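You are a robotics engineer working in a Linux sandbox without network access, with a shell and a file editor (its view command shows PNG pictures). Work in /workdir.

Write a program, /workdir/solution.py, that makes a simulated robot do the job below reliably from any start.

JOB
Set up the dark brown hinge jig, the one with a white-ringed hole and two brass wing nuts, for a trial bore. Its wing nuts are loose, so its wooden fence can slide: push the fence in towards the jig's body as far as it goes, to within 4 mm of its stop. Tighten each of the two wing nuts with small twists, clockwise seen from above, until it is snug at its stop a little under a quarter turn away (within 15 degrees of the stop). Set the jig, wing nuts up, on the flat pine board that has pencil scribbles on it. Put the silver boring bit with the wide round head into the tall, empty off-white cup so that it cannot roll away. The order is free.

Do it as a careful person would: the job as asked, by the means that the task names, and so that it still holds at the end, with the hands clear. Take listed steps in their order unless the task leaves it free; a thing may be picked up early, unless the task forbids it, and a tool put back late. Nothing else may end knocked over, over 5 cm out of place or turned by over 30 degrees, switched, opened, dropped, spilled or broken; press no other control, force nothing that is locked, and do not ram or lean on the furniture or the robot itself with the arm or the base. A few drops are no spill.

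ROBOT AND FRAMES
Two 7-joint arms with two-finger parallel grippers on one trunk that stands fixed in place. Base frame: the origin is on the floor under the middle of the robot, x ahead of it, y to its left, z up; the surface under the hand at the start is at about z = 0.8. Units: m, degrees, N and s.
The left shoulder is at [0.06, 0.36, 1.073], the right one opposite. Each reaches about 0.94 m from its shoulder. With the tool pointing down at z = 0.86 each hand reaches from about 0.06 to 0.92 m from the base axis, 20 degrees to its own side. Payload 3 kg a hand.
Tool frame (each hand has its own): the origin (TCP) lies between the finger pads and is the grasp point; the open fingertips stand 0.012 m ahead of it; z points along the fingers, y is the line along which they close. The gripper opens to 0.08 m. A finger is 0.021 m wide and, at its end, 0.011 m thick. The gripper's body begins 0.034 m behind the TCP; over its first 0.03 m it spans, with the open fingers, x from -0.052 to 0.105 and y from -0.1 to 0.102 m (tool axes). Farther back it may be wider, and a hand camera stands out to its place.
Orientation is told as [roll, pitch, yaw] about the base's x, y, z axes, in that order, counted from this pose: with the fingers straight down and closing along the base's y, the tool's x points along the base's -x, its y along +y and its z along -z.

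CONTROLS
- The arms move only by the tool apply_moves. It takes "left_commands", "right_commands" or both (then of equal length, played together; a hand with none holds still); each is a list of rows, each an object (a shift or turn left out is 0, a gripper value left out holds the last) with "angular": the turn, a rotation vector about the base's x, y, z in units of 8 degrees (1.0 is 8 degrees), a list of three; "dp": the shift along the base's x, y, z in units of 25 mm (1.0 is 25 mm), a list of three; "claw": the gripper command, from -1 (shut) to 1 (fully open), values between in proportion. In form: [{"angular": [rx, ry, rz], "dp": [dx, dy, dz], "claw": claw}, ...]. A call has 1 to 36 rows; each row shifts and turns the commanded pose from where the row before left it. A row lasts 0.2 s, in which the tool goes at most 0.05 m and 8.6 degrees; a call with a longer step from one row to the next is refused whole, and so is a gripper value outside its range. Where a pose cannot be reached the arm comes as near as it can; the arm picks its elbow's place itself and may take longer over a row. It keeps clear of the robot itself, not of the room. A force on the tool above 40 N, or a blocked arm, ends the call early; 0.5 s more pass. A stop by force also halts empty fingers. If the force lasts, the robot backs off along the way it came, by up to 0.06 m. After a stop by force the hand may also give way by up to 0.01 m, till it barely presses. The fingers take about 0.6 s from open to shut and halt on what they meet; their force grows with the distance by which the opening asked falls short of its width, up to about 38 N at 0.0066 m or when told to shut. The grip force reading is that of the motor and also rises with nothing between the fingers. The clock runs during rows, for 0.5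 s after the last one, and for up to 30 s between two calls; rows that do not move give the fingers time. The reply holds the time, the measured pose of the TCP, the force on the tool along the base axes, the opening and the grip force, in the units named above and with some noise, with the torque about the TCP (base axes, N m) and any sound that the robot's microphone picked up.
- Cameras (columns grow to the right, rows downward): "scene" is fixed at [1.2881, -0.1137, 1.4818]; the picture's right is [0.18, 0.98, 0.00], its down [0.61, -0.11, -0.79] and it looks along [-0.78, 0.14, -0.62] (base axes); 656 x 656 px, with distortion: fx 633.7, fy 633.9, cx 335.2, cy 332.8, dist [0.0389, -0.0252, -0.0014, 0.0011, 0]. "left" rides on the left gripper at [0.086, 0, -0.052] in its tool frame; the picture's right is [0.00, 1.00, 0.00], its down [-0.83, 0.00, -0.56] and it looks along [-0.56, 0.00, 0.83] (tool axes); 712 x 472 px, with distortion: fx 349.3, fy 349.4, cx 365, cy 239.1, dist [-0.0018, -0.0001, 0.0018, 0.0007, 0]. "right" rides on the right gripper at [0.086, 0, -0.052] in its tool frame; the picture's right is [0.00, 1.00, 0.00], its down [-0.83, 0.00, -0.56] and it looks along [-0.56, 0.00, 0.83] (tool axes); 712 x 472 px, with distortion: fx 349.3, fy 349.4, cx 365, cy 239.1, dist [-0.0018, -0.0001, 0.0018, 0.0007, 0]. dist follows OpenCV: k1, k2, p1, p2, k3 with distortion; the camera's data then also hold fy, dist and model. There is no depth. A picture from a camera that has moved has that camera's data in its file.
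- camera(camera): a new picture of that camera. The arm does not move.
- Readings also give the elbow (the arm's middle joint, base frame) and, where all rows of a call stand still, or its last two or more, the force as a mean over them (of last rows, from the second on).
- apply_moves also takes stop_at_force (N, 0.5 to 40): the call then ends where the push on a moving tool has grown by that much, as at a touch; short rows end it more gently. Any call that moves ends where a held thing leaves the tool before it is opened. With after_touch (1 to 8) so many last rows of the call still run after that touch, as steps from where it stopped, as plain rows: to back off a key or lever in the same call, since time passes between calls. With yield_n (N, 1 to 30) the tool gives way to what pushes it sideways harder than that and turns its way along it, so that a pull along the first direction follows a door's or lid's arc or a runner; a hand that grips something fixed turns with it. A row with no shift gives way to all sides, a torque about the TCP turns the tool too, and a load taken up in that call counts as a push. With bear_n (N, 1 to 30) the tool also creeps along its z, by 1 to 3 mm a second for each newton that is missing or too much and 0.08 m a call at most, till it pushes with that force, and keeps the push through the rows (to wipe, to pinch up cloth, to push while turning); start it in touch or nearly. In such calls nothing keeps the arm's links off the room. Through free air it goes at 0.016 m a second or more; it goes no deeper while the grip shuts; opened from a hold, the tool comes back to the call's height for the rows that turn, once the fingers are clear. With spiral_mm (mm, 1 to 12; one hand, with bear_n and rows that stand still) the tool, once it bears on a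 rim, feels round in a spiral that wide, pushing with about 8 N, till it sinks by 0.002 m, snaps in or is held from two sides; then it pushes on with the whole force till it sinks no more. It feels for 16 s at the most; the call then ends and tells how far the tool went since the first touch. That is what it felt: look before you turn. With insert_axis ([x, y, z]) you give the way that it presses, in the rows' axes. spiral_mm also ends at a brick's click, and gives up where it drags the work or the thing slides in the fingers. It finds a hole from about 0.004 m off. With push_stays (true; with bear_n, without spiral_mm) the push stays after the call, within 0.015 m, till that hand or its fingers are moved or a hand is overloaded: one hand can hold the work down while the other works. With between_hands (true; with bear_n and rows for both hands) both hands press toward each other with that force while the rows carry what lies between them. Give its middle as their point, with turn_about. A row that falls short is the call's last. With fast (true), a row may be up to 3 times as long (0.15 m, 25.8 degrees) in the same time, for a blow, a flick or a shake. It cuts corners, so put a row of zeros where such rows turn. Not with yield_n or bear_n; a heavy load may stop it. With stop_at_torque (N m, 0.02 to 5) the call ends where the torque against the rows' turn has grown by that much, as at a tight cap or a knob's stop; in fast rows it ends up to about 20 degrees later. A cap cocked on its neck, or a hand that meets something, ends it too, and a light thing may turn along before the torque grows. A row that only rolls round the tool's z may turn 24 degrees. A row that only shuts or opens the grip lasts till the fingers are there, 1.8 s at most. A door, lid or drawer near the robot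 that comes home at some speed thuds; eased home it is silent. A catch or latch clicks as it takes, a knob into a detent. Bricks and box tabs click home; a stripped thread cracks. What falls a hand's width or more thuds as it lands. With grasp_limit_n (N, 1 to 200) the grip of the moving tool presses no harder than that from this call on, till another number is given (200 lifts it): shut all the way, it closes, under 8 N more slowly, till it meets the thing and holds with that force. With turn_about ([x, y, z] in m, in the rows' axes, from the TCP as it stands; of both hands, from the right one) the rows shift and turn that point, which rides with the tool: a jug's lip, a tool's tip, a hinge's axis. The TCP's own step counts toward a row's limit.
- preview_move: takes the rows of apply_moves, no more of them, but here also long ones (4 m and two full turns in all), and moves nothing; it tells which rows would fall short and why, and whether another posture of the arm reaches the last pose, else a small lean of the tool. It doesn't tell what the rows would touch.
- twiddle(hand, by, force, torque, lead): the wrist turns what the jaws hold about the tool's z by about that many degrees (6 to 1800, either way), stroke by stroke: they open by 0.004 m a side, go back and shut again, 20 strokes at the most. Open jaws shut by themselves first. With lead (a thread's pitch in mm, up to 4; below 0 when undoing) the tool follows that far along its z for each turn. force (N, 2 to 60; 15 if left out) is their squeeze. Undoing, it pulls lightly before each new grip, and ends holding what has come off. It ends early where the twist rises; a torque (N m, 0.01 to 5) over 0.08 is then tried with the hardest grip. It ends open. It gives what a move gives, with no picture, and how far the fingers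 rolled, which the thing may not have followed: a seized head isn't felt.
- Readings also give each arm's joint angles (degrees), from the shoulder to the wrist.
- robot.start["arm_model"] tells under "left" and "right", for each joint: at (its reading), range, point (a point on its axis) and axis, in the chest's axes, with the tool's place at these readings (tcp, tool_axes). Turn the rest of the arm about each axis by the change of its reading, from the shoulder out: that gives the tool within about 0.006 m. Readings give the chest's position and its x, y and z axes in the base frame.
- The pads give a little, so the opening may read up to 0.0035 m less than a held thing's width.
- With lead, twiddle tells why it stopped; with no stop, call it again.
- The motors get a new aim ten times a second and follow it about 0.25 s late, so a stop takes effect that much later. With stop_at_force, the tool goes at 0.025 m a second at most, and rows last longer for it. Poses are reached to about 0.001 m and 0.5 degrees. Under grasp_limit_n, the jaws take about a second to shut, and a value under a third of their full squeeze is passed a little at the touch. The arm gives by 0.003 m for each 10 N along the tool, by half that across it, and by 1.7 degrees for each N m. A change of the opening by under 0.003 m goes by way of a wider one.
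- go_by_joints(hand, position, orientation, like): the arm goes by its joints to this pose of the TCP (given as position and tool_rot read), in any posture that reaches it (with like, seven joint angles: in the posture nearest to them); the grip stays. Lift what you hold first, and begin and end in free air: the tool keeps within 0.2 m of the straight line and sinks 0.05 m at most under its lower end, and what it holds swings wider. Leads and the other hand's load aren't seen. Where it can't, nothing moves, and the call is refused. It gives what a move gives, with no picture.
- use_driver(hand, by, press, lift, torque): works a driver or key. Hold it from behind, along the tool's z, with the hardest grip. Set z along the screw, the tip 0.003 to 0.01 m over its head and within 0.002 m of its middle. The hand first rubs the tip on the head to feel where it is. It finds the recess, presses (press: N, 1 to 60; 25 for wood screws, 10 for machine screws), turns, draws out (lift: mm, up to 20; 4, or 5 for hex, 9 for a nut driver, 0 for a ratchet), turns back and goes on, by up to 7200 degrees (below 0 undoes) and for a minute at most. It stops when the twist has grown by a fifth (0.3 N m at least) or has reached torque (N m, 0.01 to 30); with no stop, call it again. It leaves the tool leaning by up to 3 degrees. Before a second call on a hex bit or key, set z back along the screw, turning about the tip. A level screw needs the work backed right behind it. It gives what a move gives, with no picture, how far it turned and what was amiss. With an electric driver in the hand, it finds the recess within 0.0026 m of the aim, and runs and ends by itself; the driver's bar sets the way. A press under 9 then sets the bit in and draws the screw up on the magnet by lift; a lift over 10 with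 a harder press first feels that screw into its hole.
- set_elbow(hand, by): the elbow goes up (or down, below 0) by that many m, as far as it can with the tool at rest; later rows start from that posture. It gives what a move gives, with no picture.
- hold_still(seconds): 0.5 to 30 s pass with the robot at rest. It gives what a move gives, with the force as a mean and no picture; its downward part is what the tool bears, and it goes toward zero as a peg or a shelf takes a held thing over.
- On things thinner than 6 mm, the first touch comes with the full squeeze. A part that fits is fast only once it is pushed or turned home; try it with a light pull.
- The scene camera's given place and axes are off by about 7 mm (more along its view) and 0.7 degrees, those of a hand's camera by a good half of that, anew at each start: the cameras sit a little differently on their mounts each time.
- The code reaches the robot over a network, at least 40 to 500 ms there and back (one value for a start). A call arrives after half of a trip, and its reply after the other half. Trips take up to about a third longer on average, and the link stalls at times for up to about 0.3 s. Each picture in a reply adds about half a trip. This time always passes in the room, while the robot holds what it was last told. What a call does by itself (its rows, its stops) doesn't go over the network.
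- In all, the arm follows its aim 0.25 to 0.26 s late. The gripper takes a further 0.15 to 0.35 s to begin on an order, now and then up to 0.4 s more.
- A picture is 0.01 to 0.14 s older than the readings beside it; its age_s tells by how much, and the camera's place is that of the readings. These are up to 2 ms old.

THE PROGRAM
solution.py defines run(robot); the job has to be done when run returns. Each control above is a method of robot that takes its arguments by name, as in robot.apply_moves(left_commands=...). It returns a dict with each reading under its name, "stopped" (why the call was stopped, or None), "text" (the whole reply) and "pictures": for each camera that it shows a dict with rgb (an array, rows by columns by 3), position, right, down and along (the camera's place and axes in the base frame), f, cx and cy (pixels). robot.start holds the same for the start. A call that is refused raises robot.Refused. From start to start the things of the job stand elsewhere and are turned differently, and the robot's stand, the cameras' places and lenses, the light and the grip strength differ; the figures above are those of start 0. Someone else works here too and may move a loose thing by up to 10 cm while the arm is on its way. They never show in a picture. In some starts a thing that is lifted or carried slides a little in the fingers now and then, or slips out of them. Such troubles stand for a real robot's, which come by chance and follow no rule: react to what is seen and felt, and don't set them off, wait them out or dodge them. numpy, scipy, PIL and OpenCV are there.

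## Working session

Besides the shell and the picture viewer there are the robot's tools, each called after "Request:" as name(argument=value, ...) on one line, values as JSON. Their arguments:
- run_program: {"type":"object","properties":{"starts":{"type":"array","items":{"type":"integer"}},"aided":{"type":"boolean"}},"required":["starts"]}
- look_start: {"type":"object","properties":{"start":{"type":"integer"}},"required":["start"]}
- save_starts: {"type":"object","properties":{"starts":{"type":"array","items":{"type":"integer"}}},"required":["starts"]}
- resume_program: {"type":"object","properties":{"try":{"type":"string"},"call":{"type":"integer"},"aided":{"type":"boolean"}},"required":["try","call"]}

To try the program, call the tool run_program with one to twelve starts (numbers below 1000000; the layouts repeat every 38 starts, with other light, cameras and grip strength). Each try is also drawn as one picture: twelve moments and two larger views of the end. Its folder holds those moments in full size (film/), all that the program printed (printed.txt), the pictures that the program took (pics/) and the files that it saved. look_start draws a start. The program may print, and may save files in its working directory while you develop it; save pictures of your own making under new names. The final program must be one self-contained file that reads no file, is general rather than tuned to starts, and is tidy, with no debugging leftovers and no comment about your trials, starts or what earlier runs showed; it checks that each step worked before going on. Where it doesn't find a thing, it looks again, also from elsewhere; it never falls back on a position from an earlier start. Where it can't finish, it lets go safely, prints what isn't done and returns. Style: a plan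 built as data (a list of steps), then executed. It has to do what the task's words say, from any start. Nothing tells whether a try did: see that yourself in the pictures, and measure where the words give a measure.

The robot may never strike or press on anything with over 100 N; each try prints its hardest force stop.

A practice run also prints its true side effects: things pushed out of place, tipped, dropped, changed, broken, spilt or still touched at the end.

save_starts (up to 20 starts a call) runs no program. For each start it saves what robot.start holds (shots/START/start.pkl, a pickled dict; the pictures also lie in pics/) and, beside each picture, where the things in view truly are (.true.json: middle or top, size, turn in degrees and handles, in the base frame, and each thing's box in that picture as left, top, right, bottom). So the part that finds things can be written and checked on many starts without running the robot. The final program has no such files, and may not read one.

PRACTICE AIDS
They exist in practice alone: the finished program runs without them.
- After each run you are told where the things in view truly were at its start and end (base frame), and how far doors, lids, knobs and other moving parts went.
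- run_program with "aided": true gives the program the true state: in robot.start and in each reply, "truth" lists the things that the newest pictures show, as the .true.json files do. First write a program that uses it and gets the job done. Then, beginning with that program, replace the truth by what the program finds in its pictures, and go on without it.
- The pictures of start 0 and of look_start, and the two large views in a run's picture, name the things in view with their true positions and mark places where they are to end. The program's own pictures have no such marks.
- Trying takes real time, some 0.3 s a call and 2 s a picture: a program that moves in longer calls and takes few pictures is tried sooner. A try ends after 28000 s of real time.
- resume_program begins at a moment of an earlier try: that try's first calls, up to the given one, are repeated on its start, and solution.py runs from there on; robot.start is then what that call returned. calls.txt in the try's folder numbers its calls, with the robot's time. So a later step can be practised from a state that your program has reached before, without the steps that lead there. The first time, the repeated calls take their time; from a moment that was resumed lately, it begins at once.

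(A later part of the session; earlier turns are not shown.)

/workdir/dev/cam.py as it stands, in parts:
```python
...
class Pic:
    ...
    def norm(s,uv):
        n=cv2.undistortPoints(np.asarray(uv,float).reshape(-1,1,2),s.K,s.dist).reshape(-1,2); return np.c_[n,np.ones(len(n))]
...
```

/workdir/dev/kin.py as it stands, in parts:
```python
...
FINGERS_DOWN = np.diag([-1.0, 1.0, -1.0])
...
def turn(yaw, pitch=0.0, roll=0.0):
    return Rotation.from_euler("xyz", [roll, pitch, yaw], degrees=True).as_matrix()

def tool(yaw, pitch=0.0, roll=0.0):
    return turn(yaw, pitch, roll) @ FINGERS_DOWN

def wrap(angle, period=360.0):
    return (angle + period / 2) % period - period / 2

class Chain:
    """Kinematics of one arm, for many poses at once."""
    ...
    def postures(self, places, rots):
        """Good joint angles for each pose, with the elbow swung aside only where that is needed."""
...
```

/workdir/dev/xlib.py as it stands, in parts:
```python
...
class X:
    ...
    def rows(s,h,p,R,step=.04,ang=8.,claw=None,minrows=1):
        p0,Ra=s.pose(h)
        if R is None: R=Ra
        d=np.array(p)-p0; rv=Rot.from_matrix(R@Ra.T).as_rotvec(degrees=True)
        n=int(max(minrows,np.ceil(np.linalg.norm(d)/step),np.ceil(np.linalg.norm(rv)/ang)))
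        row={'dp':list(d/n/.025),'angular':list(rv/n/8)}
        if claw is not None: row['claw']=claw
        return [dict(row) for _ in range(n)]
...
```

```bash
cd /workdir; cat > dev/arm0.py <<'E'

class Arm:
    def __init__(self, robot, hand):
        self.robot, self.hand = robot, hand
        start = robot.start
        self.chain = Chain(start["arm_model"][hand], np.array(start["chest position"]), start["chest axes"])
        self.read(start)

    def read(self, reply):
        self.place = np.array(reply[self.hand + "_position"])
        self.rot = tool(*reply[self.hand + "_tool_rot"][::-1])
        self.joints = np.radians(reply[self.hand + "_joint angles"])
        self.force = np.array(reply.get(self.hand + "_mean force", reply[self.hand + "_ft_force"]))
        self.torque = np.array(reply[self.hand + "_ft_torque"])
        self.opening = reply[self.hand + "_opening"]
        self.stopped = reply.get("stopped")
        self.reply = reply

    def jump(self, place, rot, joints):
        orientation = Rotation.from_matrix(rot @ FINGERS_DOWN).as_euler("xyz", degrees=True)
        self.read(self.robot.go_by_joints(hand=self.hand, position=place.tolist(), orientation=orientation.tolist(),
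                                          like=np.degrees(joints).tolist()))

    def glide(self, *poses, pace=0.03, swing=7.0, **options):
        rows, (place, rot) = [], (self.place, self.rot)
        for next_place, next_rot in poses:
            shift, spin = next_place - place, Rotation.from_matrix(next_rot @ rot.T).as_rotvec(degrees=True)
            count = int(max(np.linalg.norm(shift) / pace, np.linalg.norm(spin) / swing)) + 1
            rows += [{"dp": (shift / count / 0.025).tolist(), "angular": (spin / count / 8).tolist()}] * count
            place, rot = next_place, next_rot
        for first in range(0, len(rows), 36):
            self.read(self.robot.apply_moves(**{self.hand + "_commands": rows[first:first + 36]}, **options))
            if self.stopped:
                break
        return not self.stopped

    def grip(self, opening, **options):
        self.read(self.robot.apply_moves(**{self.hand + "_commands": [{"claw": opening / 0.04 - 1}]}, **options))
E
cat > dev/x6.py <<'E'

UP=np.array([0,0,1.])
def run(robot):
    arms={h:Arm(robot,h) for h in('left','right')}
    T={t['name']:t for t in robot.start['truth']}
    def jig(tag='',a=None,cam='scene'):
        r=robot.camera(camera=cam); T.update({t['name']:t for t in r['truth']}); j=T['hinge boring jig']; b=T['pencil-marked pine board']
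        print(tag,'jig',j['centre'],j['yaw'],j['tilt'],'f',T['jig fence']['now'],'w',T['jig left wing cam']['now'],T['jig right wing cam']['now'],'brd',b['centre'][:2],b['yaw'])
        c=np.array(j['centre'])-[0,0,.012]; return (lambda x,y,z:c+turn(j['yaw'])@[x,y,z]),j['yaw']
    def show(a,tag,p=None): print('  ',tag,'t',a.reply['time'],'z',a.place[2],'err',None if p is None else np.round((a.place-p)*1000,1),'F',a.force,'T',a.torque,'o',a.opening,a.stopped and a.stopped[:60])
    def jump(a,p,R):
        q,ok=a.chain.postures([p],[R]); assert ok[0]; a.jump(np.array(p),R,q[0])
    J,yaw=jig('start')
    a=arms['left'] if J(0,0,0)[1]>0 else arms['right']; o=arms['right'] if a is arms['left'] else arms['left']
    s=1 if a.hand=='left' else -1
    jump(o,[.35,-s*.45,1.15],tool(0))
    d=np.linalg.norm((J(0,-.05,0)-a.chain.shoulder)[:2])
    if d>.78:
        C=[]
        for sp in [(x,-.0795,.026) for x in(-.06,-.03,0,.03,.06)]+[(x,.025,.024) for x in(-.05,-.035,.035,.05)]+[(0,-.03,.024)]:
            for y in range(0,360,15):
                for pt in(0,10,20,30,40):
                    R=tool(y,pt); p=J(*sp)-R[:,2]*.012+UP*.0105*np.sin(np.radians(pt)); C.append((p,R,pt*.002+np.hypot(sp[0],sp[1]+.02),sp,y,pt))
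        q,ok=a.chain.postures([c[0]-.006*UP for c in C],[c[1] for c in C])
        k=np.argmin(np.array([c[2] for c in C])+9*~ok+.01*abs(q[:,6]+.5)); p,R=C[k][:2]; print('drag',C[k][3:],ok.sum(),np.round(np.degrees(q[k])))
        a.grip(0); jump(a,p+.12*UP,R); a.glide((p+.012*UP,R)); show(a,'hover',p)
        a.glide((p-.01*UP,R),pace=.003,stop_at_force=4); show(a,'touch',p)
        p=a.place-.003*UP; a.glide((p,R)); show(a,'press',p)
        u=(a.chain.shoulder-p)*[1,1,0]; u/=np.linalg.norm(u); u=turn(-20*s)@u
        for k in(1,2,3):
            g=p+u*(d-.76)*k/3; a.glide((g,R),pace=.01); show(a,'drag',g); jig()
        a.glide((a.place+.13*UP,R)); show(a,'up'); J,yaw=jig('dragged')
    b=T['pencil-marked pine board']; B=np.array(b['centre'])+.0095*UP
    C=[]
    for f in(0,180):
        for g in(0,180):
            C.append((J(0,-.04,.019),tool(yaw+f),B+turn(b['yaw']+g)@[0,-.035,.019],tool(b['yaw']+g+f),f,g))
    q,ok=a.chain.postures([c[0] for c in C],[c[1] for c in C]); q2,ok2=a.chain.postures([c[2] for c in C],[c[3] for c in C])
    k=np.argmin(abs(q[:,6]-q2[:,6])+99*~(ok&ok2)); _,R,pb,Rb,f,g=C[k]; print('pinch',f,g,ok,ok2,np.round(np.degrees(q[k])),np.round(np.degrees(q2[k])))
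    a.grip(.08)
    err=np.array(ERR); Y=turn(yaw)[:,1]; Rt=turn(yaw)@turn(0,0,-8)@turn(-yaw)@R
    def tcp(R,y,z):
        w=R[:,1]*np.sign(R[:,1]@Y); return J(0,y,z)+turn(yaw)@err-w*.04-R[:,2]*.012
    p=tcp(Rt,-.004,.034); jump(a,p+.11*UP,Rt); a.glide((p,Rt)); show(a,'above',p); robot.camera(camera=a.hand)
    p=tcp(Rt,-.004,.016); a.glide((p,Rt),pace=.005,stop_at_force=5); show(a,'in',p); jig()
    p=tcp(Rt,-.015,.016); a.glide((p,Rt),pace=.005); show(a,'hook',p); jig()
    p=tcp(R,-.015,.007); a.glide((p,R),pace=.004,swing=2,stop_at_force=8); show(a,'down',p); jig()
    a.grip(0); show(a,'shut'); J,yaw=jig()
    p=a.place+.08*UP; a.glide((p,R),pace=.02); show(a,'lift',p); jig()
    pb=B+turn(b['yaw']+g)@[0,-.035,.019]
    a.glide(((pb*[1,1,0]+p[2]*UP),Rb),pace=.025); show(a,'carry'); robot.camera(camera=a.hand)
    a.glide((pb+.012*UP,Rb)); a.glide((pb-.01*UP,Rb),pace=.003,stop_at_force=6); show(a,'down',pb); jig()
    a.grip(.064); show(a,'open'); a.glide((a.place+.06*UP,Rb),pace=.015); J,yaw=jig('placed')
    for x,ang in((-.05,100),(.05,60)):
        P=J(x,-.019,.0465); C=[(yaw+ang+f) for f in(0,180)]
        q,ok=a.chain.postures([P]*4,[tool(c+d) for c in C for d in(0,-90)]); good=ok[::2]&ok[1::2]&(abs(q[::2,6]-q[1::2,6])<2)
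        w=C[np.argmin(abs(q[::2,6]-a.joints[6])+99*~good)]
        a.grip(.024); a.glide((a.place*[1,1,0]+.96*UP,a.rot)); jump(a,P+.09*UP,tool(w)); a.glide((P+.02*UP,tool(w)));
        a.glide((P,tool(w)),pace=.005,stop_at_force=5); show(a,'at wing',P)
        for k in range(4):
            a.grip(0); show(a,'shut',P)
            R=tool(w-20.5*(k+1)); rows=[{'angular':[0,0,0]}]*(3 if k else 3)+[{'angular':[0,0,-20.5/8/5]}]*5
            a.read(robot.apply_moves(**{a.hand+'_commands':rows},bear_n=20)); show(a,'twist',P); print('   yaw',wrap(a.reply[a.hand+'_tool_rot'][2]-w)); jig()
            a.grip(.016); show(a,'open',P); a.glide((P,a.rot))
        a.glide((P+.05*UP,a.rot),pace=.015); J,yaw=jig('done')
E
(cat dev/kin.py dev/arm0.py; echo "ERR=[0.002,0.002,0]"; cat dev/x6.py) > solution.py
```

```text
(no output)
```

Request:
run_program(starts=[7], aided=true)

```text
start 7: the program crashed; ended at 23 s after 16 calls; force stops 0; side effects: none; picture: runs/010_start7/film.png
truly, at the start (base frame, m): jig fence middle [0.849, 0.046, 0.813], slid to 0.02 (shut 0.0, open 0.02); jig right wing cam middle [0.909, -0.001, 0.833], turned to 80.0 degrees (shut 0.0, open 80.0); jig left wing cam middle [0.903, 0.099, 0.833], turned to 80.0 degrees (shut 0.0, open 80.0); hinge boring jig middle [0.925, 0.05, 0.812], turned -87.0 degrees; pencil-marked pine board middle [0.456, -0.122, 0.809], turned 20.0 degrees; hinge cup bit middle [0.331, -0.406, 0.818], turned -117.0 degrees; mixing cup middle [0.377, 0.265, 0.845], turned 37.0 degrees; left long clamp screw handle middle [0.651, -0.218, 0.852], turned to 0.0 degrees (shut -3888.0, open 216.0); left long clamp clutch tab middle [0.689, -0.183, 0.853], turned to -0.0 degrees (shut 0.0, open 9.0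); left long clamp sliding jaw middle [0.703, -0.166, 0.853], slid to 0.8765 (shut 0.068, open 1.0); steel nail middle [0.565, 0.21, 0.846], slid to 0.0 (shut -0.012, open 0.02); copper nail middle [0.565, 0.34, 0.846], slid to 0.0 (shut -0.012, open 0.02); left long clamp swivel pad middle [0.758, -0.224, 0.852], slid to 0.0 (shut -0.027, open 0.002); pine block with nails middle [0.565, 0.27, 0.819], turned -90.0 degrees; sander switch middle [0.705, 0.309, 0.857], slid to 0.0 (shut 0.0, open 0.016); battery pack middle [0.74, 0.383, 0.866], turned -90.0 degrees
truly, at the end (base frame, m): jig fence middle [0.797, 0.068, 0.813], slid to 0.02 (shut 0.0, open 0.02); jig right wing cam middle [0.862, 0.028, 0.833], turned to 80.0 degrees (shut 0.0, open 80.0); jig left wing cam middle [0.846, 0.126, 0.833], turned to 80.0 degrees (shut 0.0, open 80.0); hinge boring jig middle [0.873, 0.08, 0.812], turned -81.0 degrees; pencil-marked pine board middle [0.456, -0.122, 0.809], turned 20.0 degrees; hinge cup bit middle [0.331, -0.406, 0.818], turned -117.0 degrees; mixing cup middle [0.377, 0.265, 0.845], turned 37.0 degrees; cordless palm sander middle [0.74, 0.316, 0.855], turned -90.0 degrees; sander switch middle [0.705, 0.309, 0.857], slid to 0.0 (shut 0.0, open 0.016); sander pad middle [0.74, 0.3, 0.808], turned to 0.0 degrees (shut 0.0, open 360.0); steel nail middle [0.565, 0.21, 0.846], slid to 0.0 (shut -0.012, open 0.02); battery pack middle [0.74, 0.383, 0.866], turned -90.0 degrees; wood chip middle [0.953, -0.057, 0.802], turned -90.0 degrees; wood moisture meter middle [0.95, 0.315, 0.811], turned -90.0 degrees; meter switch middle [0.95, 0.36, 0.824], slid to -0.0 (shut 0.0, open 0.014); pine block with nails middle [0.565, 0.27, 0.819], turned -90.0 degrees
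truly, parts that move: jig fence slides from 0 (shut) to 20 (open) mm: 20 at the start, 20 to 20 on the way, 20 at the end; jig right wing cam turns from 0 (shut) to 80 (open) degrees: 80 at the start, 80 to 80 on the way, 80 at the end; jig left wing cam turns from 0 (shut) to 80 (open) degrees: 80 at the start, 80 to 80 on the way, 80 at the end; left long clamp screw handle turns from -3888 (shut) to 216 (open) degrees: 0 at the start, 0 to 0 on the way, 0 at the end; left long clamp clutch tab turns from 0 (shut) to 9 (open) degrees: -0 at the start, -0 to -0 on the way, -0 at the end; left long clamp sliding jaw slides from 68 (shut) to 1000 (open) mm: 876.5 at the start, 876.5 to 876.5 on the way, 876.5 at the end; steel nail slides from -12 (shut) to 20 (open) mm: 0 at the start, 0 to 0 on the way, 0 at the end; copper nail slides from -12 (shut) to 20 (open) mm: 0 at the start, 0 to 0 on the way, 0 at the end
start jig [0.925, 0.05, 0.812] -87.0 0 f 0.02 w 80.0 80.0 brd [0.456, -0.122] 20.0
drag ((0, -0.03, 0.024), 180, 30) 120 [  26.   79.  -10.   36.   -4.   38. -151.]
   hover t 11.0 z 0.8531 err [-0.2  0.3 13.5] F [-0.5  0.  -0.1] T [ 0.    0.   -0.01] o 0.0 None
   touch t 13.0 z 0.8396 err [ 0.2 -0.4 -0. ] F [0.5 0.  1.1] T [ 0.04 -0.01 -0.01] o 0.0 stopped in row 6 (left hand): the force on the tool changed 
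   press t 13.9 z 0.8397 err [ 0.6 -0.4  3.1] F [-2.5 -1.6  4.1] T [0.01 0.02 0.01] o 0.0 None
   drag t 15.4 z 0.8344 err [ 0.9  0.3 -2.2] F [0.9 0.5 1.6] T [ 0.02 -0.03  0.03] o 0.0 None
 jig [0.924, 0.05, 0.812] -87.0 0 f 0.02 w 80.0 80.0 brd [0.456, -0.122] 20.0
   drag t 17.3 z 0.8348 err [-0.2  1.2 -1.8] F [ 2.7 -0.5  0.7] T [0.   0.01 0.01] o 0.0 None
 jig [0.898, 0.064, 0.812] -83.0 0 f 0.02 w 80.0 80.0 brd [0.456, -0.122] 20.0
   drag t 19.1 z 0.8377 err [-1.6 -0.4  1.1] F [ 2.3 -1.4  0.9] T [-0.03  0.02  0.04] o 0.0 None
 jig [0.873, 0.08, 0.812] -81.0 0 f 0.02 w 80.0 80.0 brd [0.456, -0.122] 20.0
   up t 21.5 z 0.9676 err None F [-0.1 -0.5 -0.2] T [0.01 0.   0.01] o 0.0 None
dragged jig [0.873, 0.08, 0.812] -81.0 0 f 0.02 w 80.0 80.0 brd [0.456, -0.122] 20.0
pinch 180 180 [False False False False] [ True  True  True  True] [ 33.  77. -35.  36.  36.  73. 111.] [ 49.  27.  -0. 118.   0.  34.  69.]
Traceback (most recent call last):
  File "solution.py", line 167, in run
    p=tcp(Rt,-.004,.034); jump(a,p+.11*UP,Rt); a.glide((p,Rt)); show(a,'above',p); robot.camera(camera=a.hand)
                          ~~~~^^^^^^^^^^^^^^^
  File "solution.py", line 135, in jump
    q,ok=a.chain.postures([p],[R]); assert ok[0]; a.jump(np.array(p),R,q[0])
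                                           ~~^^^
AssertionError
```

```bash
cd /workdir; python3 - <<'E'
s=open('dev/x6.py').read()
s=s.replace("p=J(*sp)-R[:,2]*.012+UP*.0105*np.sin(np.radians(pt));","p=J(*sp)-R[:,2]*.012+R[:,0]*.0095*(pt>0);")
s=s.replace("p=a.place-.003*UP; a.glide((p,R)); show(a,'press',p)","p=a.place.copy(); a.read(robot.apply_moves(**{a.hand+'_commands':[{}]*4},bear_n=8)); show(a,'press',p)")
s=s.replace("g=p+u*(d-.76)*k/3; a.glide((g,R),pace=.01)","g=a.place+u*(d-.75)/3; a.glide((g,R),pace=.008,bear_n=8)")
open('dev/x6.py','w').write(s)
E
(cat dev/kin.py dev/arm0.py; echo "ERR=[0.002,0.002,0]"; cat dev/x6.py) > solution.py
```

```text
(no output)
```

Request:
run_program(starts=[7], aided=true)

```text
start 7: the program crashed; ended at 26 s after 16 calls; force stops 0; side effects: none; picture: runs/011_start7/film.png
truly, at the start (base frame, m): jig fence middle [0.849, 0.046, 0.813], slid to 0.02 (shut 0.0, open 0.02); jig right wing cam middle [0.909, -0.001, 0.833], turned to 80.0 degrees (shut 0.0, open 80.0); jig left wing cam middle [0.903, 0.099, 0.833], turned to 80.0 degrees (shut 0.0, open 80.0); hinge boring jig middle [0.925, 0.05, 0.812], turned -87.0 degrees; pencil-marked pine board middle [0.456, -0.122, 0.809], turned 20.0 degrees; hinge cup bit middle [0.331, -0.406, 0.818], turned -117.0 degrees; mixing cup middle [0.377, 0.265, 0.845], turned 37.0 degrees; left long clamp screw handle middle [0.651, -0.218, 0.852], turned to 0.0 degrees (shut -3888.0, open 216.0); left long clamp clutch tab middle [0.689, -0.183, 0.853], turned to -0.0 degrees (shut 0.0, open 9.0); left long clamp sliding jaw middle [0.703, -0.166, 0.853], slid to 0.8765 (shut 0.068, open 1.0); steel nail middle [0.565, 0.21, 0.846], slid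 to 0.0 (shut -0.012, open 0.02); copper nail middle [0.565, 0.34, 0.846], slid to 0.0 (shut -0.012, open 0.02); left long clamp swivel pad middle [0.758, -0.224, 0.852], slid to 0.0 (shut -0.027, open 0.002); pine block with nails middle [0.565, 0.27, 0.819], turned -90.0 degrees; sander switch middle [0.705, 0.309, 0.857], slid to 0.0 (shut 0.0, open 0.016); battery pack middle [0.74, 0.383, 0.866], turned -90.0 degrees
truly, at the end (base frame, m): jig fence middle [0.784, 0.111, 0.813], slid to 0.0168 (shut 0.0, open 0.02); jig right wing cam middle [0.84, 0.063, 0.833], turned to 80.0 degrees (shut 0.0, open 80.0); jig left wing cam middle [0.836, 0.163, 0.833], turned to 80.0 degrees (shut 0.0, open 80.0); hinge boring jig middle [0.857, 0.114, 0.812], turned -88.0 degrees; pencil-marked pine board middle [0.456, -0.122, 0.809], turned 20.0 degrees; hinge cup bit middle [0.331, -0.406, 0.818], turned -117.0 degrees; mixing cup middle [0.377, 0.265, 0.845], turned 37.0 degrees; cordless palm sander middle [0.74, 0.316, 0.855], turned -90.0 degrees; sander switch middle [0.705, 0.309, 0.857], slid to 0.0 (shut 0.0, open 0.016); sander pad middle [0.74, 0.3, 0.808], turned to 0.0 degrees (shut 0.0, open 360.0); wood moisture meter middle [0.95, 0.315, 0.811], turned -90.0 degrees; wood chip middle [0.953, -0.057, 0.802], turned -90.0 degrees; battery pack middle [0.74, 0.383, 0.866], turned -90.0 degrees; steel nail middle [0.565, 0.21, 0.846], slid to 0.0 (shut -0.012, open 0.02); meter switch middle [0.95, 0.36, 0.824], slid to -0.0 (shut 0.0, open 0.014); pine block with nails middle [0.565, 0.27, 0.819], turned -90.0 degrees
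truly, parts that move: jig fence slides from 0 (shut) to 20 (open) mm: 20 at the start, 16.8 to 20 on the way, 16.8 at the end; jig right wing cam turns from 0 (shut) to 80 (open) degrees: 80 at the start, 80 to 80 on the way, 80 at the end; jig left wing cam turns from 0 (shut) to 80 (open) degrees: 80 at the start, 80 to 80 on the way, 80 at the end; left long clamp screw handle turns from -3888 (shut) to 216 (open) degrees: 0 at the start, 0 to 0 on the way, 0 at the end; left long clamp clutch tab turns from 0 (shut) to 9 (open) degrees: -0 at the start, -0 to -0 on the way, -0 at the end; left long clamp sliding jaw slides from 68 (shut) to 1000 (open) mm: 876.5 at the start, 876.5 to 876.5 on the way, 876.5 at the end; steel nail slides from -12 (shut) to 20 (open) mm: 0 at the start, 0 to 0 on the way, 0 at the end; copper nail slides from -12 (shut) to 20 (open) mm: 0 at the start, 0 to 0 on the way, 0 at the end
start jig [0.925, 0.05, 0.812] -87.0 0 f 0.02 w 80.0 80.0 brd [0.456, -0.122] 20.0
drag ((0, -0.03, 0.024), 180, 40) 103 [  27.   75.  -12.   46.  -14.   23. -141.]
   hover t 11.5 z 0.8521 err [-0.9  1.7 12.8] F [-0.9  0.3 -0.8] T [-0.03 -0.05 -0.02] o 0.0 None
   touch t 13.8 z 0.8399 err [ 0.8 -1.1  0.6] F [ 0.6 -0.3  1. ] T [ 0.    0.   -0.01] o 0.0 stopped in row 7 (left hand): the force on the tool changed 
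   press t 15.4 z 0.8398 err [ 3.  -0.7 -0.1] F [-2.62  0.82  6.25] T [0.02 0.05 0.02] o 0.0 None
   drag t 17.3 z 0.8398 err [ 9.7 -3.6  0. ] F [ 6.8 -4.6 17. ] T [-0.05 -0.08 -0.04] o 0.0 None
 jig [0.911, 0.065, 0.812] -88.0 0 f 0.02 w 80.0 80.0 brd [0.456, -0.122] 20.0
   drag t 19.6 z 0.84 err [ 4.5 -1.6  0.2] F [ 7.8 -6.6 21.4] T [-0.12 -0.12 -0.01] o 0.0 None
 jig [0.885, 0.089, 0.812] -88.0 1 f 0.02 w 80.0 80.0 brd [0.456, -0.122] 20.0
   drag t 21.9 z 0.8397 err [ 1.2 -0.3 -0.3] F [ 6.7 -6.9 25.1] T [-0.06 -0.14 -0.01] o 0.0 None
 jig [0.858, 0.114, 0.813] -88.0 1 f 0.0168 w 80.0 80.0 brd [0.456, -0.122] 20.0
   up t 24.1 z 0.9509 err None F [-0.7 -0.2  0.3] T [ 0.01  0.   -0.05] o 0.0 None
dragged jig [0.857, 0.114, 0.812] -88.0 0 f 0.0168 w 80.0 80.0 brd [0.456, -0.122] 20.0
pinch 180 180 [ True  True  True  True] [ True  True  True  True] [ 18.  69.  -0.  45.  -0.  66. 110.] [ 49.  27.  -0. 118.   0.  34.  69.]
Traceback (most recent call last):
  File "solution.py", line 167, in run
    p=tcp(Rt,-.004,.034); jump(a,p+.11*UP,Rt); a.glide((p,Rt)); show(a,'above',p); robot.camera(camera=a.hand)
                          ~~~~^^^^^^^^^^^^^^^
  File "solution.py", line 135, in jump
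    q,ok=a.chain.postures([p],[R]); assert ok[0]; a.jump(np.array(p),R,q[0])
                                           ~~^^^
AssertionError
```

```bash
cd /workdir; sed -i 's/bear_n=8/bear_n=6/g; s/(d-.75)/(d-.72)/' dev/x6.py; (cat dev/kin.py dev/arm0.py; echo "ERR=[0.002,0.002,0]"; cat dev/x6.py) > solution.py
```

```text
(no output)
```

Request:
run_program(starts=[1], aided=true)

```text
start 1: the program ran to its end; ended at 100 s after 78 calls; force stops 0; side effects: none; picture: runs/012_start1/film.png
truly, at the start (base frame, m): jig fence middle [0.784, 0.172, 0.813], slid to 0.02 (shut 0.0, open 0.02); jig right wing cam middle [0.708, 0.174, 0.833], turned to 80.0 degrees (shut 0.0, open 80.0); jig left wing cam middle [0.772, 0.097, 0.833], turned to 80.0 degrees (shut 0.0, open 80.0); hinge boring jig middle [0.725, 0.123, 0.812], turned 129.0 degrees; pencil-marked pine board middle [0.49, 0.054, 0.809], turned 112.0 degrees; hinge cup bit middle [0.258, -0.237, 0.818], turned -9.0 degrees; mixing cup middle [0.391, 0.337, 0.845], turned 44.0 degrees; left long clamp screw handle middle [0.651, -0.118, 0.852], turned to 0.0 degrees (shut -3888.0, open 216.0); left long clamp clutch tab middle [0.689, -0.083, 0.853], turned to -0.0 degrees (shut 0.0, open 9.0); left long clamp sliding jaw middle [0.704, -0.066, 0.853], slid to 0.8765 (shut 0.068, open 1.0); left long clamp swivel pad middle [0.758, -0.124, 0.852], slid to 0.0 (shut -0.027, open 0.002); steel nail middle [0.565, 0.31, 0.846], slid to 0.0 (shut -0.012, open 0.02); copper nail middle [0.565, 0.44, 0.846], slid to 0.0 (shut -0.012, open 0.02); pine block with nails middle [0.565, 0.37, 0.819], turned -90.0 degrees; corner block middle [0.834, -0.134, 0.838], turned -90.0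 degrees; sander switch middle [0.705, 0.409, 0.857], slid to 0.0 (shut 0.0, open 0.016)
truly, at the end (base frame, m): jig fence middle [0.779, 0.16, 0.813], slid to 0.0 (shut 0.0, open 0.02); jig left wing cam middle [0.775, 0.098, 0.833], turned to 23.7 degrees (shut 0.0, open 80.0); hinge boring jig middle [0.732, 0.13, 0.812], turned 122.0 degrees; pencil-marked pine board middle [0.489, 0.053, 0.809], turned 112.0 degrees; hinge cup bit middle [0.258, -0.237, 0.818], turned -9.0 degrees; mixing cup middle [0.391, 0.337, 0.845], turned 44.0 degrees; steel nail middle [0.565, 0.31, 0.846], slid to 0.0 (shut -0.012, open 0.02); cordless palm sander middle [0.74, 0.416, 0.855], turned -90.0 degrees; sander pad middle [0.74, 0.4, 0.808], turned to 0.0 degrees (shut 0.0, open 360.0); left long clamp sliding jaw middle [0.704, -0.066, 0.853], slid to 0.8765 (shut 0.068, open 1.0); pine block with nails middle [0.565, 0.37, 0.819], turned -90.0 degrees; left long clamp clutch tab middle [0.689, -0.083, 0.853], turned to -0.0 degrees (shut 0.0, open 9.0); wood chip middle [0.953, 0.043, 0.802], turned -90.0 degrees; battery pack middle [0.74, 0.483, 0.866], turned -90.0 degrees; copper nail middle [0.565, 0.44, 0.846], slid to 0.0 (shut -0.012, open 0.02); left long clamp screw handle middle [0.651, -0.118, 0.852], turned to 0.0 degrees (shut -3888.0, open 216.0)
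truly, parts that move: jig fence slides from 0 (shut) to 20 (open) mm: 20 at the start, -0 to 20 on the way, 0 at the end; jig right wing cam turns from 0 (shut) to 80 (open) degrees: 80 at the start, 25.2 to 80 on the way, 25.2 at the end; jig left wing cam turns from 0 (shut) to 80 (open) degrees: 80 at the start, 23.7 to 80 on the way, 23.7 at the end; left long clamp screw handle turns from -3888 (shut) to 216 (open) degrees: 0 at the start, 0 to 0 on the way, 0 at the end; left long clamp clutch tab turns from 0 (shut) to 9 (open) degrees: -0 at the start, -0 to -0 on the way, -0 at the end; left long clamp sliding jaw slides from 68 (shut) to 1000 (open) mm: 876.5 at the start, 876.5 to 876.5 on the way, 876.5 at the end; left long clamp swivel pad slides from -27 (shut) to 2 (open) mm: 0 at the start, 0 to 0 on the way, 0 at the end; steel nail slides from -12 (shut) to 20 (open) mm: 0 at the start, 0 to 0 on the way, 0 at the end
 [0.736, 0.131, 0.812] 128.0 0 f 0.0 w 34.1 80.0 brd [0.489, 0.053] 112.0
   open t 53.8 z 0.8361 err [  0.6  -0.3 -10.4] F [-0.05  0.08  0.22] T [-0.02  0.02 -0.01] o 0.0165 None
   shut t 55.7 z 0.8361 err [ -0.6   1.2 -10.4] F [-0.17 -0.51  2.44] T [-0.02  0.02  0.01] o 0.0133 None
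   twist t 57.8 z 0.8361 err [  1.7   0.2 -10.4] F [ 0.7  0.2 19.6] T [-0.09  0.22  0.29] o 0.0135 None
   yaw -80.80000000000001
 jig [0.737, 0.133, 0.812] 127.0 0 f -0.0 w 23.8 80.0 brd [0.489, 0.053] 112.0
   open t 60.3 z 0.8361 err [  1.5   0.6 -10.4] F [ 0.3  -0.16  0.4 ] T [-0.02 -0.01  0.01] o 0.0155 None
done jig [0.736, 0.132, 0.812] 126.0 0 f -0.0 w 23.7 80.0 brd [0.489, 0.053] 112.0
   at wing t 73.5 z 0.8456 err [-0.1 -0.2 -0.9] F [-0.7 -0.6  0.1] T [-0.02 -0.01 -0.06] o 0.0235 None
   shut t 74.6 z 0.8457 err [-0.3 -0.1 -0.8] F [-0.28  0.22  0.37] T [-0.02  0.12 -0.05] o 0.0042 None
   twist t 76.8 z 0.8447 err [ 0.6  0.1 -1.8] F [-6.5  3.8 19.3] T [ 0.07  0.07 -0.03] o 0.0042 None
   yaw -20.100000000000023
 jig [0.737, 0.132, 0.812] 126.0 0 f 0.0 w 23.7 59.9 brd [0.489, 0.053] 112.0
   open t 78.8 z 0.8447 err [ 0.6  0.1 -1.8] F [-0.14  0.13  0.44] T [-0.02 -0.01  0.  ] o 0.0159 None
   shut t 80.7 z 0.8362 err [ -0.6   0.2 -10.3] F [-0.2   0.46  0.52] T [0.08 0.   0.01] o 0.0133 None
   twist t 82.9 z 0.8358 err [  1.5  -0.1 -10.7] F [-3.5  1.2 20.9] T [0.04 0.27 0.13] o 0.0134 None
   yaw -40.5
 jig [0.736, 0.131, 0.812] 125.0 0 f 0.0 w 23.7 51.9 brd [0.489, 0.053] 112.0
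   open t 84.8 z 0.836 err [  1.5   0.1 -10.5] F [-0.35  0.09  0.58] T [ 0.01 -0.03 -0.02] o 0.0164 None
   shut t 86.7 z 0.8361 err [ -1.8  -0.  -10.4] F [0.2  0.8  2.86] T [0.02 0.08 0.02] o 0.0133 None
   twist t 88.9 z 0.8358 err [ -0.2  -0.6 -10.7] F [-3.8  1.1 20.7] T [0.01 0.23 0.08] o 0.0133 None
   yaw -60.80000000000001
 jig [0.735, 0.13, 0.812] 125.0 0 f 0.0 w 23.7 34.4 brd [0.489, 0.053] 112.0
   open t 91.1 z 0.836 err [ -0.4  -0.5 -10.5] F [ 0.11 -0.05  0.46] T [-0.01 -0.04  0.  ] o 0.0162 None
   shut t 93.0 z 0.8363 err [ -1.6   0.2 -10.2] F [0.   0.37 0.38] T [ 0.03 -0.05 -0.03] o 0.0133 None
   twist t 95.2 z 0.8359 err [  0.8  -2.3 -10.6] F [ 0.  -2.8 18.8] T [0.15 0.18 0.21] o 0.0136 None
   yaw -81.19999999999999
 jig [0.733, 0.128, 0.812] 122.0 0 f 0.0 w 23.7 25.3 brd [0.489, 0.053] 112.0
   open t 97.5 z 0.8361 err [  1.   -2.3 -10.4] F [ 0.06 -0.03 -0.13] T [0.01 0.03 0.01] o 0.0166 None
done jig [0.732, 0.13, 0.812] 122.0 0 f 0.0 w 23.7 25.2 brd [0.489, 0.053] 112.0
```

```bash
cd /workdir; head -42 runs/012_start1/printed.txt | cut -c1-170
```

```text
start jig [0.725, 0.123, 0.812] 129.0 0 f 0.02 w 80.0 80.0 brd [0.49, 0.054] 112.0
pinch 0 0 [ True  True  True  True] [ True  True  True  True] [   1.   52.   21.   80.  -22.   51. -203.] [   6.   24.   25.  127.  -19.   32. -202.]
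   above t 10.3 z 0.8509 err [-0.3 -0.9 -0.6] F [ 0.  -0.5  0.3] T [ 0.01 -0.01  0.01] o 0.0801 None
   in t 11.8 z 0.8336 err [0.7 0.9 0.1] F [0.4 0.7 0.7] T [-0.02  0.    0.01] o 0.0801 None
 jig [0.725, 0.123, 0.812] 129.0 0 f 0.02 w 80.0 80.0 brd [0.49, 0.054] 112.0
   hook t 12.9 z 0.834 err [-0.1 -0.2  0.5] F [-0.2  0.5 -0.7] T [-0.02 -0.01 -0.03] o 0.0801 None
 jig [0.725, 0.123, 0.812] 129.0 0 f 0.02 w 80.0 80.0 brd [0.49, 0.054] 112.0
   down t 14.6 z 0.8184 err [-0.6 -0.3 -0.6] F [ 0.1 -0.1  0. ] T [0.03 0.01 0.03] o 0.0801 None
 jig [0.725, 0.123, 0.812] 129.0 0 f 0.02 w 80.0 80.0 brd [0.49, 0.054] 112.0
   shut t 16.3 z 0.8189 err None F [-0.86 -0.38  0.69] T [0.05 0.38 0.01] o 0.0538 None
 jig [0.733, 0.131, 0.812] 129.0 0 f -0.0 w 80.0 80.0 brd [0.49, 0.054] 112.0
   lift t 18.3 z 0.8985 err [-0.1 -0.9 -0.4] F [-0.4  0.   0.5] T [0.01 0.   0.01] o 0.0 stopped in row 4 (left hand): the held thing left the tool; 
 jig [0.734, 0.131, 0.812] 129.0 0 f -0.0 w 80.0 80.0 brd [0.49, 0.054] 112.0
   carry t 21.2 z 0.8981 err None F [-0.1  1.4  0.4] T [-0.05  0.04  0.  ] o 0.0 None
   down t 24.6 z 0.831 err [-0.3  0.8 -6.5] F [-0.1  0.   0.7] T [0.03 0.02 0.01] o 0.0 stopped in row 8 (left hand): the force on the tool changed 
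 jig [0.734, 0.131, 0.812] 129.0 0 f -0.0 w 80.0 80.0 brd [0.49, 0.054] 112.0
   open t 26.1 z 0.8311 err None F [0.29 0.12 0.41] T [ 0.    0.01 -0.02] o 0.0639 None
placed jig [0.734, 0.131, 0.812] 129.0 0 f -0.0 w 80.0 80.0 brd [0.489, 0.053] 112.0
   at wing t 36.1 z 0.8458 err [-0.3 -0.6 -0.7] F [0.3 0.2 1.1] T [0.04 0.   0.  ] o 0.0239 None
   shut t 37.3 z 0.8458 err [-0.4 -0.5 -0.7] F [-0.2  -0.03  0.04] T [ 0.07 -0.05 -0.04] o 0.0041 None
   twist t 39.4 z 0.8455 err [-0.1 -0.6 -1. ] F [-6.   3.6 18. ] T [0.09 0.05 0.  ] o 0.0041 None
   yaw -20.19999999999999
 jig [0.734, 0.13, 0.812] 129.0 0 f 0.0 w 59.7 80.0 brd [0.489, 0.053] 112.0
   open t 41.1 z 0.8447 err [ 0.5 -0.7 -1.8] F [-0.68  0.12  0.72] T [ 0.02 -0.01  0.02] o 0.0161 None
   shut t 43.0 z 0.836 err [ -1.    0.2 -10.5] F [-0.16 -0.34  2.91] T [-0.03  0.    0.03] o 0.0134 None
   twist t 45.2 z 0.8358 err [ -0.9   0.3 -10.7] F [-7.6  2.  21.2] T [0.07 0.27 0.16] o 0.0134 None
   yaw -40.19999999999999
 jig [0.734, 0.131, 0.812] 129.0 0 f -0.0 w 42.7 80.0 brd [0.489, 0.053] 112.0
   open t 47.4 z 0.8358 err [ -0.6   0.5 -10.7] F [ 0.23 -0.18  0.44] T [0.01 0.   0.  ] o 0.0163 None
   shut t 49.4 z 0.836 err [ -0.6   0.1 -10.5] F [ 0.34 -0.3   2.81] T [-0.02  0.07  0.02] o 0.0132 None
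   twist t 51.5 z 0.836 err [  0.8  -0.3 -10.5] F [-4.   2.4 20.1] T [-0.14  0.17  0.21] o 0.0133 None
   yaw -60.69999999999999
 jig [0.736, 0.131, 0.812] 128.0 0 f 0.0 w 34.1 80.0 brd [0.489, 0.053] 112.0
   open t 53.8 z 0.8361 err [  0.6  -0.3 -10.4] F [-0.05  0.08  0.22] T [-0.02  0.02 -0.01] o 0.0165 None
   shut t 55.7 z 0.8361 err [ -0.6   1.2 -10.4] F [-0.17 -0.51  2.44] T [-0.02  0.02  0.01] o 0.0133 None
   twist t 57.8 z 0.8361 err [  1.7   0.2 -10.4] F [ 0.7  0.2 19.6] T [-0.09  0.22  0.29] o 0.0135 None
   yaw -80.80000000000001
 jig [0.737, 0.133, 0.812] 127.0 0 f -0.0 w 23.8 80.0 brd [0.489, 0.053] 112.0
   open t 60.3 z 0.8361 err [  1.5   0.6 -10.4] F [ 0.3  -0.16  0.4 ] T [-0.02 -0.01  0.01] o 0.0155 None
done jig [0.736, 0.132, 0.812] 126.0 0 f -0.0 w 23.7 80.0 brd [0.489, 0.053] 112.0
   at wing t 73.5 z 0.8456 err [-0.1 -0.2 -0.9] F [-0.7 -0.6  0.1] T [-0.02 -0.01 -0.06] o 0.0235 None
   shut t 74.6 z 0.8457 err [-0.3 -0.1 -0.8] F [-0.28  0.22  0.37] T [-0.02  0.12 -0.05] o 0.0042 None
```

```bash
cd /workdir; sed -n '10,42p' runs/012_start1/calls.txt | cut -c1-260; ls runs/012_start1/film runs/012_start1/pics | head -60
```

```text
10 12.9 s camera
11 14.6 s apply_moves
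12 14.6 s camera
13 16.3 s apply_moves
14 16.4 s camera
15 18.3 s apply_moves
16 18.4 s camera
17 21.2 s apply_moves
18 21.3 s camera
19 22.3 s apply_moves
20 24.6 s apply_moves
21 24.6 s camera
22 26.1 s apply_moves
23 27.7 s apply_moves
24 27.8 s camera
25 29.0 s apply_moves
26 30.3 s apply_moves
27 33.4 s go_by_joints
28 34.5 s apply_moves
29 36.1 s apply_moves
30 37.3 s apply_moves
31 39.4 s apply_moves
32 39.5 s camera
33 41.1 s apply_moves
34 41.9 s apply_moves
35 43.0 s apply_moves
36 45.2 s apply_moves
37 45.3 s camera
38 47.4 s apply_moves
39 48.2 s apply_moves
40 49.4 s apply_moves
41 51.5 s apply_moves
42 51.6 s camera
runs/012_start1/film:
00_0s.png
01_12s.png
02_16s.png
03_25s.png
04_33s.png
05_45s.png
06_52s.png
07_63s.png
08_77s.png
09_83s.png
10_95s.png
11_100s.png

runs/012_start1/pics:
000_left.json
000_left.png
000_right.json
000_right.png
000_scene.json
000_scene.png
001_scene.json
001_scene.png
007_left.json
007_left.png
009_scene.json
009_scene.png
011_scene.json
011_scene.png
013_scene.json
013_scene.png
015_scene.json
015_scene.png
017_scene.json
017_scene.png
019_left.json
019_left.png
023_scene.json
023_scene.png
026_scene.json
026_scene.png
036_scene.json
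036_scene.png
042_scene.json
042_scene.png
048_scene.json
048_scene.png
054_scene.json
054_scene.png
058_scene.json
058_scene.png
068_scene.json
068_scene.png
074_scene.json
074_scene.png
080_scene.json
080_scene.png
086_scene.json
086_scene.png
090_scene.json
```

```bash
cd /workdir; cat > dev/x7.py <<'E'

UP=np.array([0,0,1.])
def run(robot):
    a=Arm(robot,'left')
    def jig(tag=''):
        T={t['name']:t for t in robot.camera(camera='scene')['truth']}; j=T['hinge boring jig']
        print(tag,'jig',j['centre'],j['yaw'],j['tilt'],'f',T['jig fence']['now'])
    def show(tag): print('  ',tag,'t',a.reply['time'],a.place,'F',a.force,'T',a.torque,'o',a.opening,a.reply['left_finger_force'],a.stopped)
    show('start')
    for k in range(8):
        a.glide((a.place+.0099*UP,a.rot),pace=.01); show('lift'); jig()
        if a.stopped: print(a.reply['text']); break
E
cat dev/kin.py dev/arm0.py dev/x7.py > solution.py
```

```text
(no output)
```

Request:
resume_program(try="012_start1", call=13, aided=true)

```text
start 1: the program ran to its end; ended at 24 s after 16 calls; force stops 0; side effects: hinge jig is still touched; hinge jig fence is still touched; picture: runs/013_start1/film.png
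truly, at the start (base frame, m): jig fence middle [0.784, 0.172, 0.813], slid to 0.02 (shut 0.0, open 0.02); jig right wing cam middle [0.708, 0.174, 0.833], turned to 80.0 degrees (shut 0.0, open 80.0); jig left wing cam middle [0.772, 0.097, 0.833], turned to 80.0 degrees (shut 0.0, open 80.0); hinge boring jig middle [0.725, 0.123, 0.812], turned 129.0 degrees; pencil-marked pine board middle [0.49, 0.054, 0.809], turned 112.0 degrees; hinge cup bit middle [0.258, -0.237, 0.818], turned -9.0 degrees; mixing cup middle [0.391, 0.337, 0.845], turned 44.0 degrees; left long clamp screw handle middle [0.651, -0.118, 0.852], turned to 0.0 degrees (shut -3888.0, open 216.0); left long clamp clutch tab middle [0.689, -0.083, 0.853], turned to -0.0 degrees (shut 0.0, open 9.0); left long clamp sliding jaw middle [0.704, -0.066, 0.853], slid to 0.8765 (shut 0.068, open 1.0); left long clamp swivel pad middle [0.758, -0.124, 0.852], slid to 0.0 (shut -0.027, open 0.002); steel nail middle [0.565, 0.31, 0.846], slid to 0.0 (shut -0.012, open 0.02); copper nail middle [0.565, 0.44, 0.846], slid to 0.0 (shut -0.012, open 0.02); pine block with nails middle [0.565, 0.37, 0.819], turned -90.0 degrees; corner block middle [0.834, -0.134, 0.838], turned -90.0 degrees; sander switch middle [0.705, 0.409, 0.857], slid to 0.0 (shut 0.0, open 0.016)
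truly, at the end (base frame, m): jig fence middle [0.777, 0.166, 0.887], slid to -0.0 (shut 0.0, open 0.02); jig right wing cam middle [0.717, 0.181, 0.907], turned to 80.0 degrees (shut 0.0, open 80.0); jig left wing cam middle [0.78, 0.103, 0.906], turned to 80.0 degrees (shut 0.0, open 80.0); hinge boring jig middle [0.733, 0.13, 0.885], turned 129.0 degrees; pencil-marked pine board middle [0.49, 0.054, 0.809], turned 112.0 degrees; hinge cup bit middle [0.258, -0.237, 0.818], turned -9.0 degrees; mixing cup middle [0.391, 0.337, 0.845], turned 44.0 degrees; left long clamp sliding jaw middle [0.704, -0.066, 0.853], slid to 0.8765 (shut 0.068, open 1.0); wood chip middle [0.953, 0.043, 0.802], turned -90.0 degrees; steel nail middle [0.565, 0.31, 0.846], slid to 0.0 (shut -0.012, open 0.02); left long clamp clutch tab middle [0.689, -0.083, 0.853], turned to -0.0 degrees (shut 0.0, open 9.0); cordless palm sander middle [0.74, 0.416, 0.855], turned -90.0 degrees; sander pad middle [0.74, 0.4, 0.808], turned to 0.0 degrees (shut 0.0, open 360.0); sander switch middle [0.705, 0.409, 0.857], slid to 0.0 (shut 0.0, open 0.016); corner block middle [0.834, -0.134, 0.838], turned -90.0 degrees; left long clamp swivel pad middle [0.758, -0.124, 0.852], slid to 0.0 (shut -0.027, open 0.002)
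truly, parts that move: jig fence slides from 0 (shut) to 20 (open) mm: 20 at the start, -0 to 20 on the way, -0 at the end; jig right wing cam turns from 0 (shut) to 80 (open) degrees: 80 at the start, 80 to 80 on the way, 80 at the end; jig left wing cam turns from 0 (shut) to 80 (open) degrees: 80 at the start, 80 to 80 on the way, 80 at the end; left long clamp screw handle turns from -3888 (shut) to 216 (open) degrees: 0 at the start, 0 to 0 on the way, 0 at the end; left long clamp clutch tab turns from 0 (shut) to 9 (open) degrees: -0 at the start, -0 to -0 on the way, -0 at the end; left long clamp sliding jaw slides from 68 (shut) to 1000 (open) mm: 876.5 at the start, 876.5 to 876.5 on the way, 876.5 at the end; left long clamp swivel pad slides from -27 (shut) to 2 (open) mm: 0 at the start, 0 to 0 on the way, 0 at the end; steel nail slides from -12 (shut) to 20 (open) mm: 0 at the start, 0 to 0 on the way, 0 at the end
   start t 16.5 [0.7653 0.1582 0.8189] F [-0.87 -0.57  0.36] T [-0.25 -0.04 -0.1 ] o 0.0536 23.2 None
   lift t 17.5 [0.765  0.1584 0.8285] F [-0.3 -0.5 -3.6] T [ 0.08 -0.12 -0.01] o 0.0536 23.1 None
 jig [0.734, 0.13, 0.815] 129.0 1 f -0.0
   lift t 18.4 [0.7653 0.1587 0.8387] F [ 0.8  0.2 -4.1] T [ 0.05 -0.06 -0.02] o 0.0535 22.8 None
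 jig [0.734, 0.131, 0.826] 129.0 1 f -0.0
   lift t 19.4 [0.7645 0.1575 0.8486] F [-0.1 -0.3 -3.5] T [ 0.1  -0.08  0.04] o 0.0535 23.2 None
 jig [0.734, 0.13, 0.836] 129.0 1 f -0.0
   lift t 20.3 [0.7647 0.1581 0.858 ] F [ 0.2  0.1 -5.2] T [ 0.12 -0.11  0.  ] o 0.0535 22.8 None
 jig [0.733, 0.13, 0.845] 129.0 1 f -0.0
   lift t 21.1 [0.7645 0.1576 0.8683] F [-0.5 -0.2 -5.1] T [ 0.09 -0.09  0.03] o 0.0535 22.6 None
 jig [0.733, 0.13, 0.856] 129.0 1 f -0.0
   lift t 22.0 [0.7645 0.1581 0.8774] F [ 0.2  0.7 -4.2] T [ 0.1  -0.05  0.02] o 0.0535 22.8 None
 jig [0.733, 0.13, 0.865] 129.0 1 f -0.0
   lift t 22.9 [0.7649 0.1583 0.888 ] F [-0.6  0.6 -4.9] T [ 0.07 -0.08  0.03] o 0.0535 23.0 None
 jig [0.733, 0.13, 0.875] 129.0 1 f -0.0
   lift t 23.8 [0.7647 0.1585 0.898 ] F [ 0.2 -0.5 -4.6] T [ 0.11 -0.08 -0.02] o 0.0535 22.6 None
 jig [0.733, 0.13, 0.885] 129.0 1 f -0.0
```

```bash
cd /workdir; grep -n -A3 -B1 "open=0.05" runs/005_start1/printed.txt runs/006_start1/printed.txt | cut -c1-230 | head -50; cat dev/x2.py | head -40
```

```text
runs/005_start1/printed.txt-25-   jig [0.725, 0.123, 0.812] 129.0 0 fence -0.0 wings 80.0 80.0
runs/005_start1/printed.txt:26:grip left t=25.3 F=[-0.5, 0.3, -0.4] T=[0.0, 0.02, 0.06] open=0.0538 gf=2.6 stop=None
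runs/005_start1/printed.txt-27-   jig [0.724, 0.122, 0.812] 129.0 0 fence -0.0 wings 80.0 80.0
runs/005_start1/printed.txt:28:grip left t=26.6 F=[-0.1, 0.4, 1.0] T=[-0.02, -0.11, 0.07] open=0.0538 gf=6.9 stop=None
runs/005_start1/printed.txt-29-   jig [0.724, 0.122, 0.812] 129.0 0 fence -0.0 wings 80.0 80.0
runs/005_start1/printed.txt:30:grip left t=27.9 F=[0.7, 0.7, 0.9] T=[-0.04, -0.13, 0.05] open=0.054 gf=9.4 stop=None
runs/005_start1/printed.txt-31-   jig [0.724, 0.123, 0.812] 129.0 0 fence -0.0 wings 80.0 80.0
runs/005_start1/printed.txt:32:grip left t=29.2 F=[1.9, -0.1, -0.6] T=[0.08, -0.04, -0.02] open=0.0538 gf=17.6 stop=None
runs/005_start1/printed.txt-33-   jig [0.724, 0.123, 0.812] 129.0 0 fence -0.0 wings 80.0 80.0
runs/005_start1/printed.txt:34:grip left t=30.4 F=[-1.7, -0.9, -0.9] T=[-0.15, -0.18, -0.11] open=0.0538 gf=22.8 stop=None
runs/005_start1/printed.txt-35-   jig [0.723, 0.123, 0.812] 129.0 0 fence -0.0 wings 80.0 80.0
runs/005_start1/printed.txt:36:move left t=31.9 err=[0.4 0.  0. ] rot=[0.1, 0.0, -51.2] F=[-0.5, -0.5, -5.4] T=[0.07, -0.09, -0.03] open=0.0538 gf=22.9 stop=None pics=[] real=2.2
runs/005_start1/printed.txt-37-   mean [0.15, 0.06, -4.2] [0.1, -0.1, 0.03]
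runs/005_start1/printed.txt-38-   jig [0.724, 0.122, 0.842] 129.0 0 fence -0.0 wings 80.0 80.0
runs/005_start1/printed.txt:39:move left t=34.8 err=[-0.2  0.   0.1] rot=[-0.1, 0.2, -50.7] F=[-0.9, 0.2, -2.5] T=[0.15, -0.04, 0.03] open=0.0538 gf=22.5 stop=None pics=[] real=1.8
runs/005_start1/printed.txt-40-grip left t=35.9 F=[-0.3, 0.3, 0.5] T=[-0.01, 0.0, -0.01] open=0.068 gf=0.0 stop=None
runs/005_start1/printed.txt-41-move left t=37.0 err=[ 0.4  0.  -1. ] rot=[-0.1, 0.1, -51.2] F=[-0.8, 0.2, 0.9] T=[-0.01, -0.01, 0.01] open=0.068 gf=0.0 stop=None pics=[] real=1.2
runs/005_start1/printed.txt-42-   jig [0.724, 0.122, 0.812] 129.0 0 fence -0.0 wings 80.0 80.0
def run(robot):
    x=X(robot); h='left'
    x.upd(robot.camera(camera='scene'))
    J,yaw=x.jig(); R=rpy(0,0,wrap(yaw))
    x.move(h,J(0,-.108,.08),R,claw=-1); x.move(h,J(0,-.108,.02),R,step=.02); x.jig()
    for k in range(1,6):
        x.move(h,J(0,-.104+.004*k,.02),R,step=.002); print('   mean',x.upd(robot.hold_still(seconds=.5))['left_mean force']); x.jig()
    x.move(h,J(0,-.095,.06),R,step=.02)
    J,yaw=x.jig(); R=rpy(0,0,wrap(yaw)); f=x.truth['jig fence']['now']
    y=(-.0695-f-.012)/2
    x.move(h,J(0,y,.045),R,claw=1,minrows=5);x.move(h,J(0,y,.045),R); x.snap(h,'b0')
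    x.move(h,J(0,y,.019),R,step=.005,stop_at_force=8); x.jig(); x.snap(h,'b1')
    for lim in (3,6,10,20,200):
        x.grip(h,-1,grasp_limit_n=lim); x.jig()
    x.snap(h,'b2')
    p,_=x.pose(h); x.move(h,p+[0,0,.03],R,step=.01); print('   mean',x.upd(robot.hold_still(seconds=1))['left_mean force'],x.st['left_ft_torque']); x.jig(); x.snap('scene','b3')
    x.move(h,p,R,step=.01); x.grip(h,.7); x.move(h,p+[0,0,.05],R); 
    for sx,a0 in((-.05,100),(.05,60)):
        J,yaw=x.jig(); w=wrap(yaw+a0-30)+30
        x.move(h,J(sx,-.019,.08),rpy(0,0,w),claw=-.4); x.move(h,J(sx,-.019,.042),rpy(0,0,w),step=.02);x.move(h,J(sx,-.019,.042),rpy(0,0,w))
        x.grip(h,-1,grasp_limit_n=20); x.jig()
        for k in range(1,10):
            x.move(h,J(sx,-.019,.042),rpy(0,0,w-10*k),ang=4); x.jig()
        x.snap(h,f'b4{a0}')
        x.grip(h,-.4); x.move(h,J(sx,-.019,.09)); x.jig()
    x.snap('scene','b5')
```

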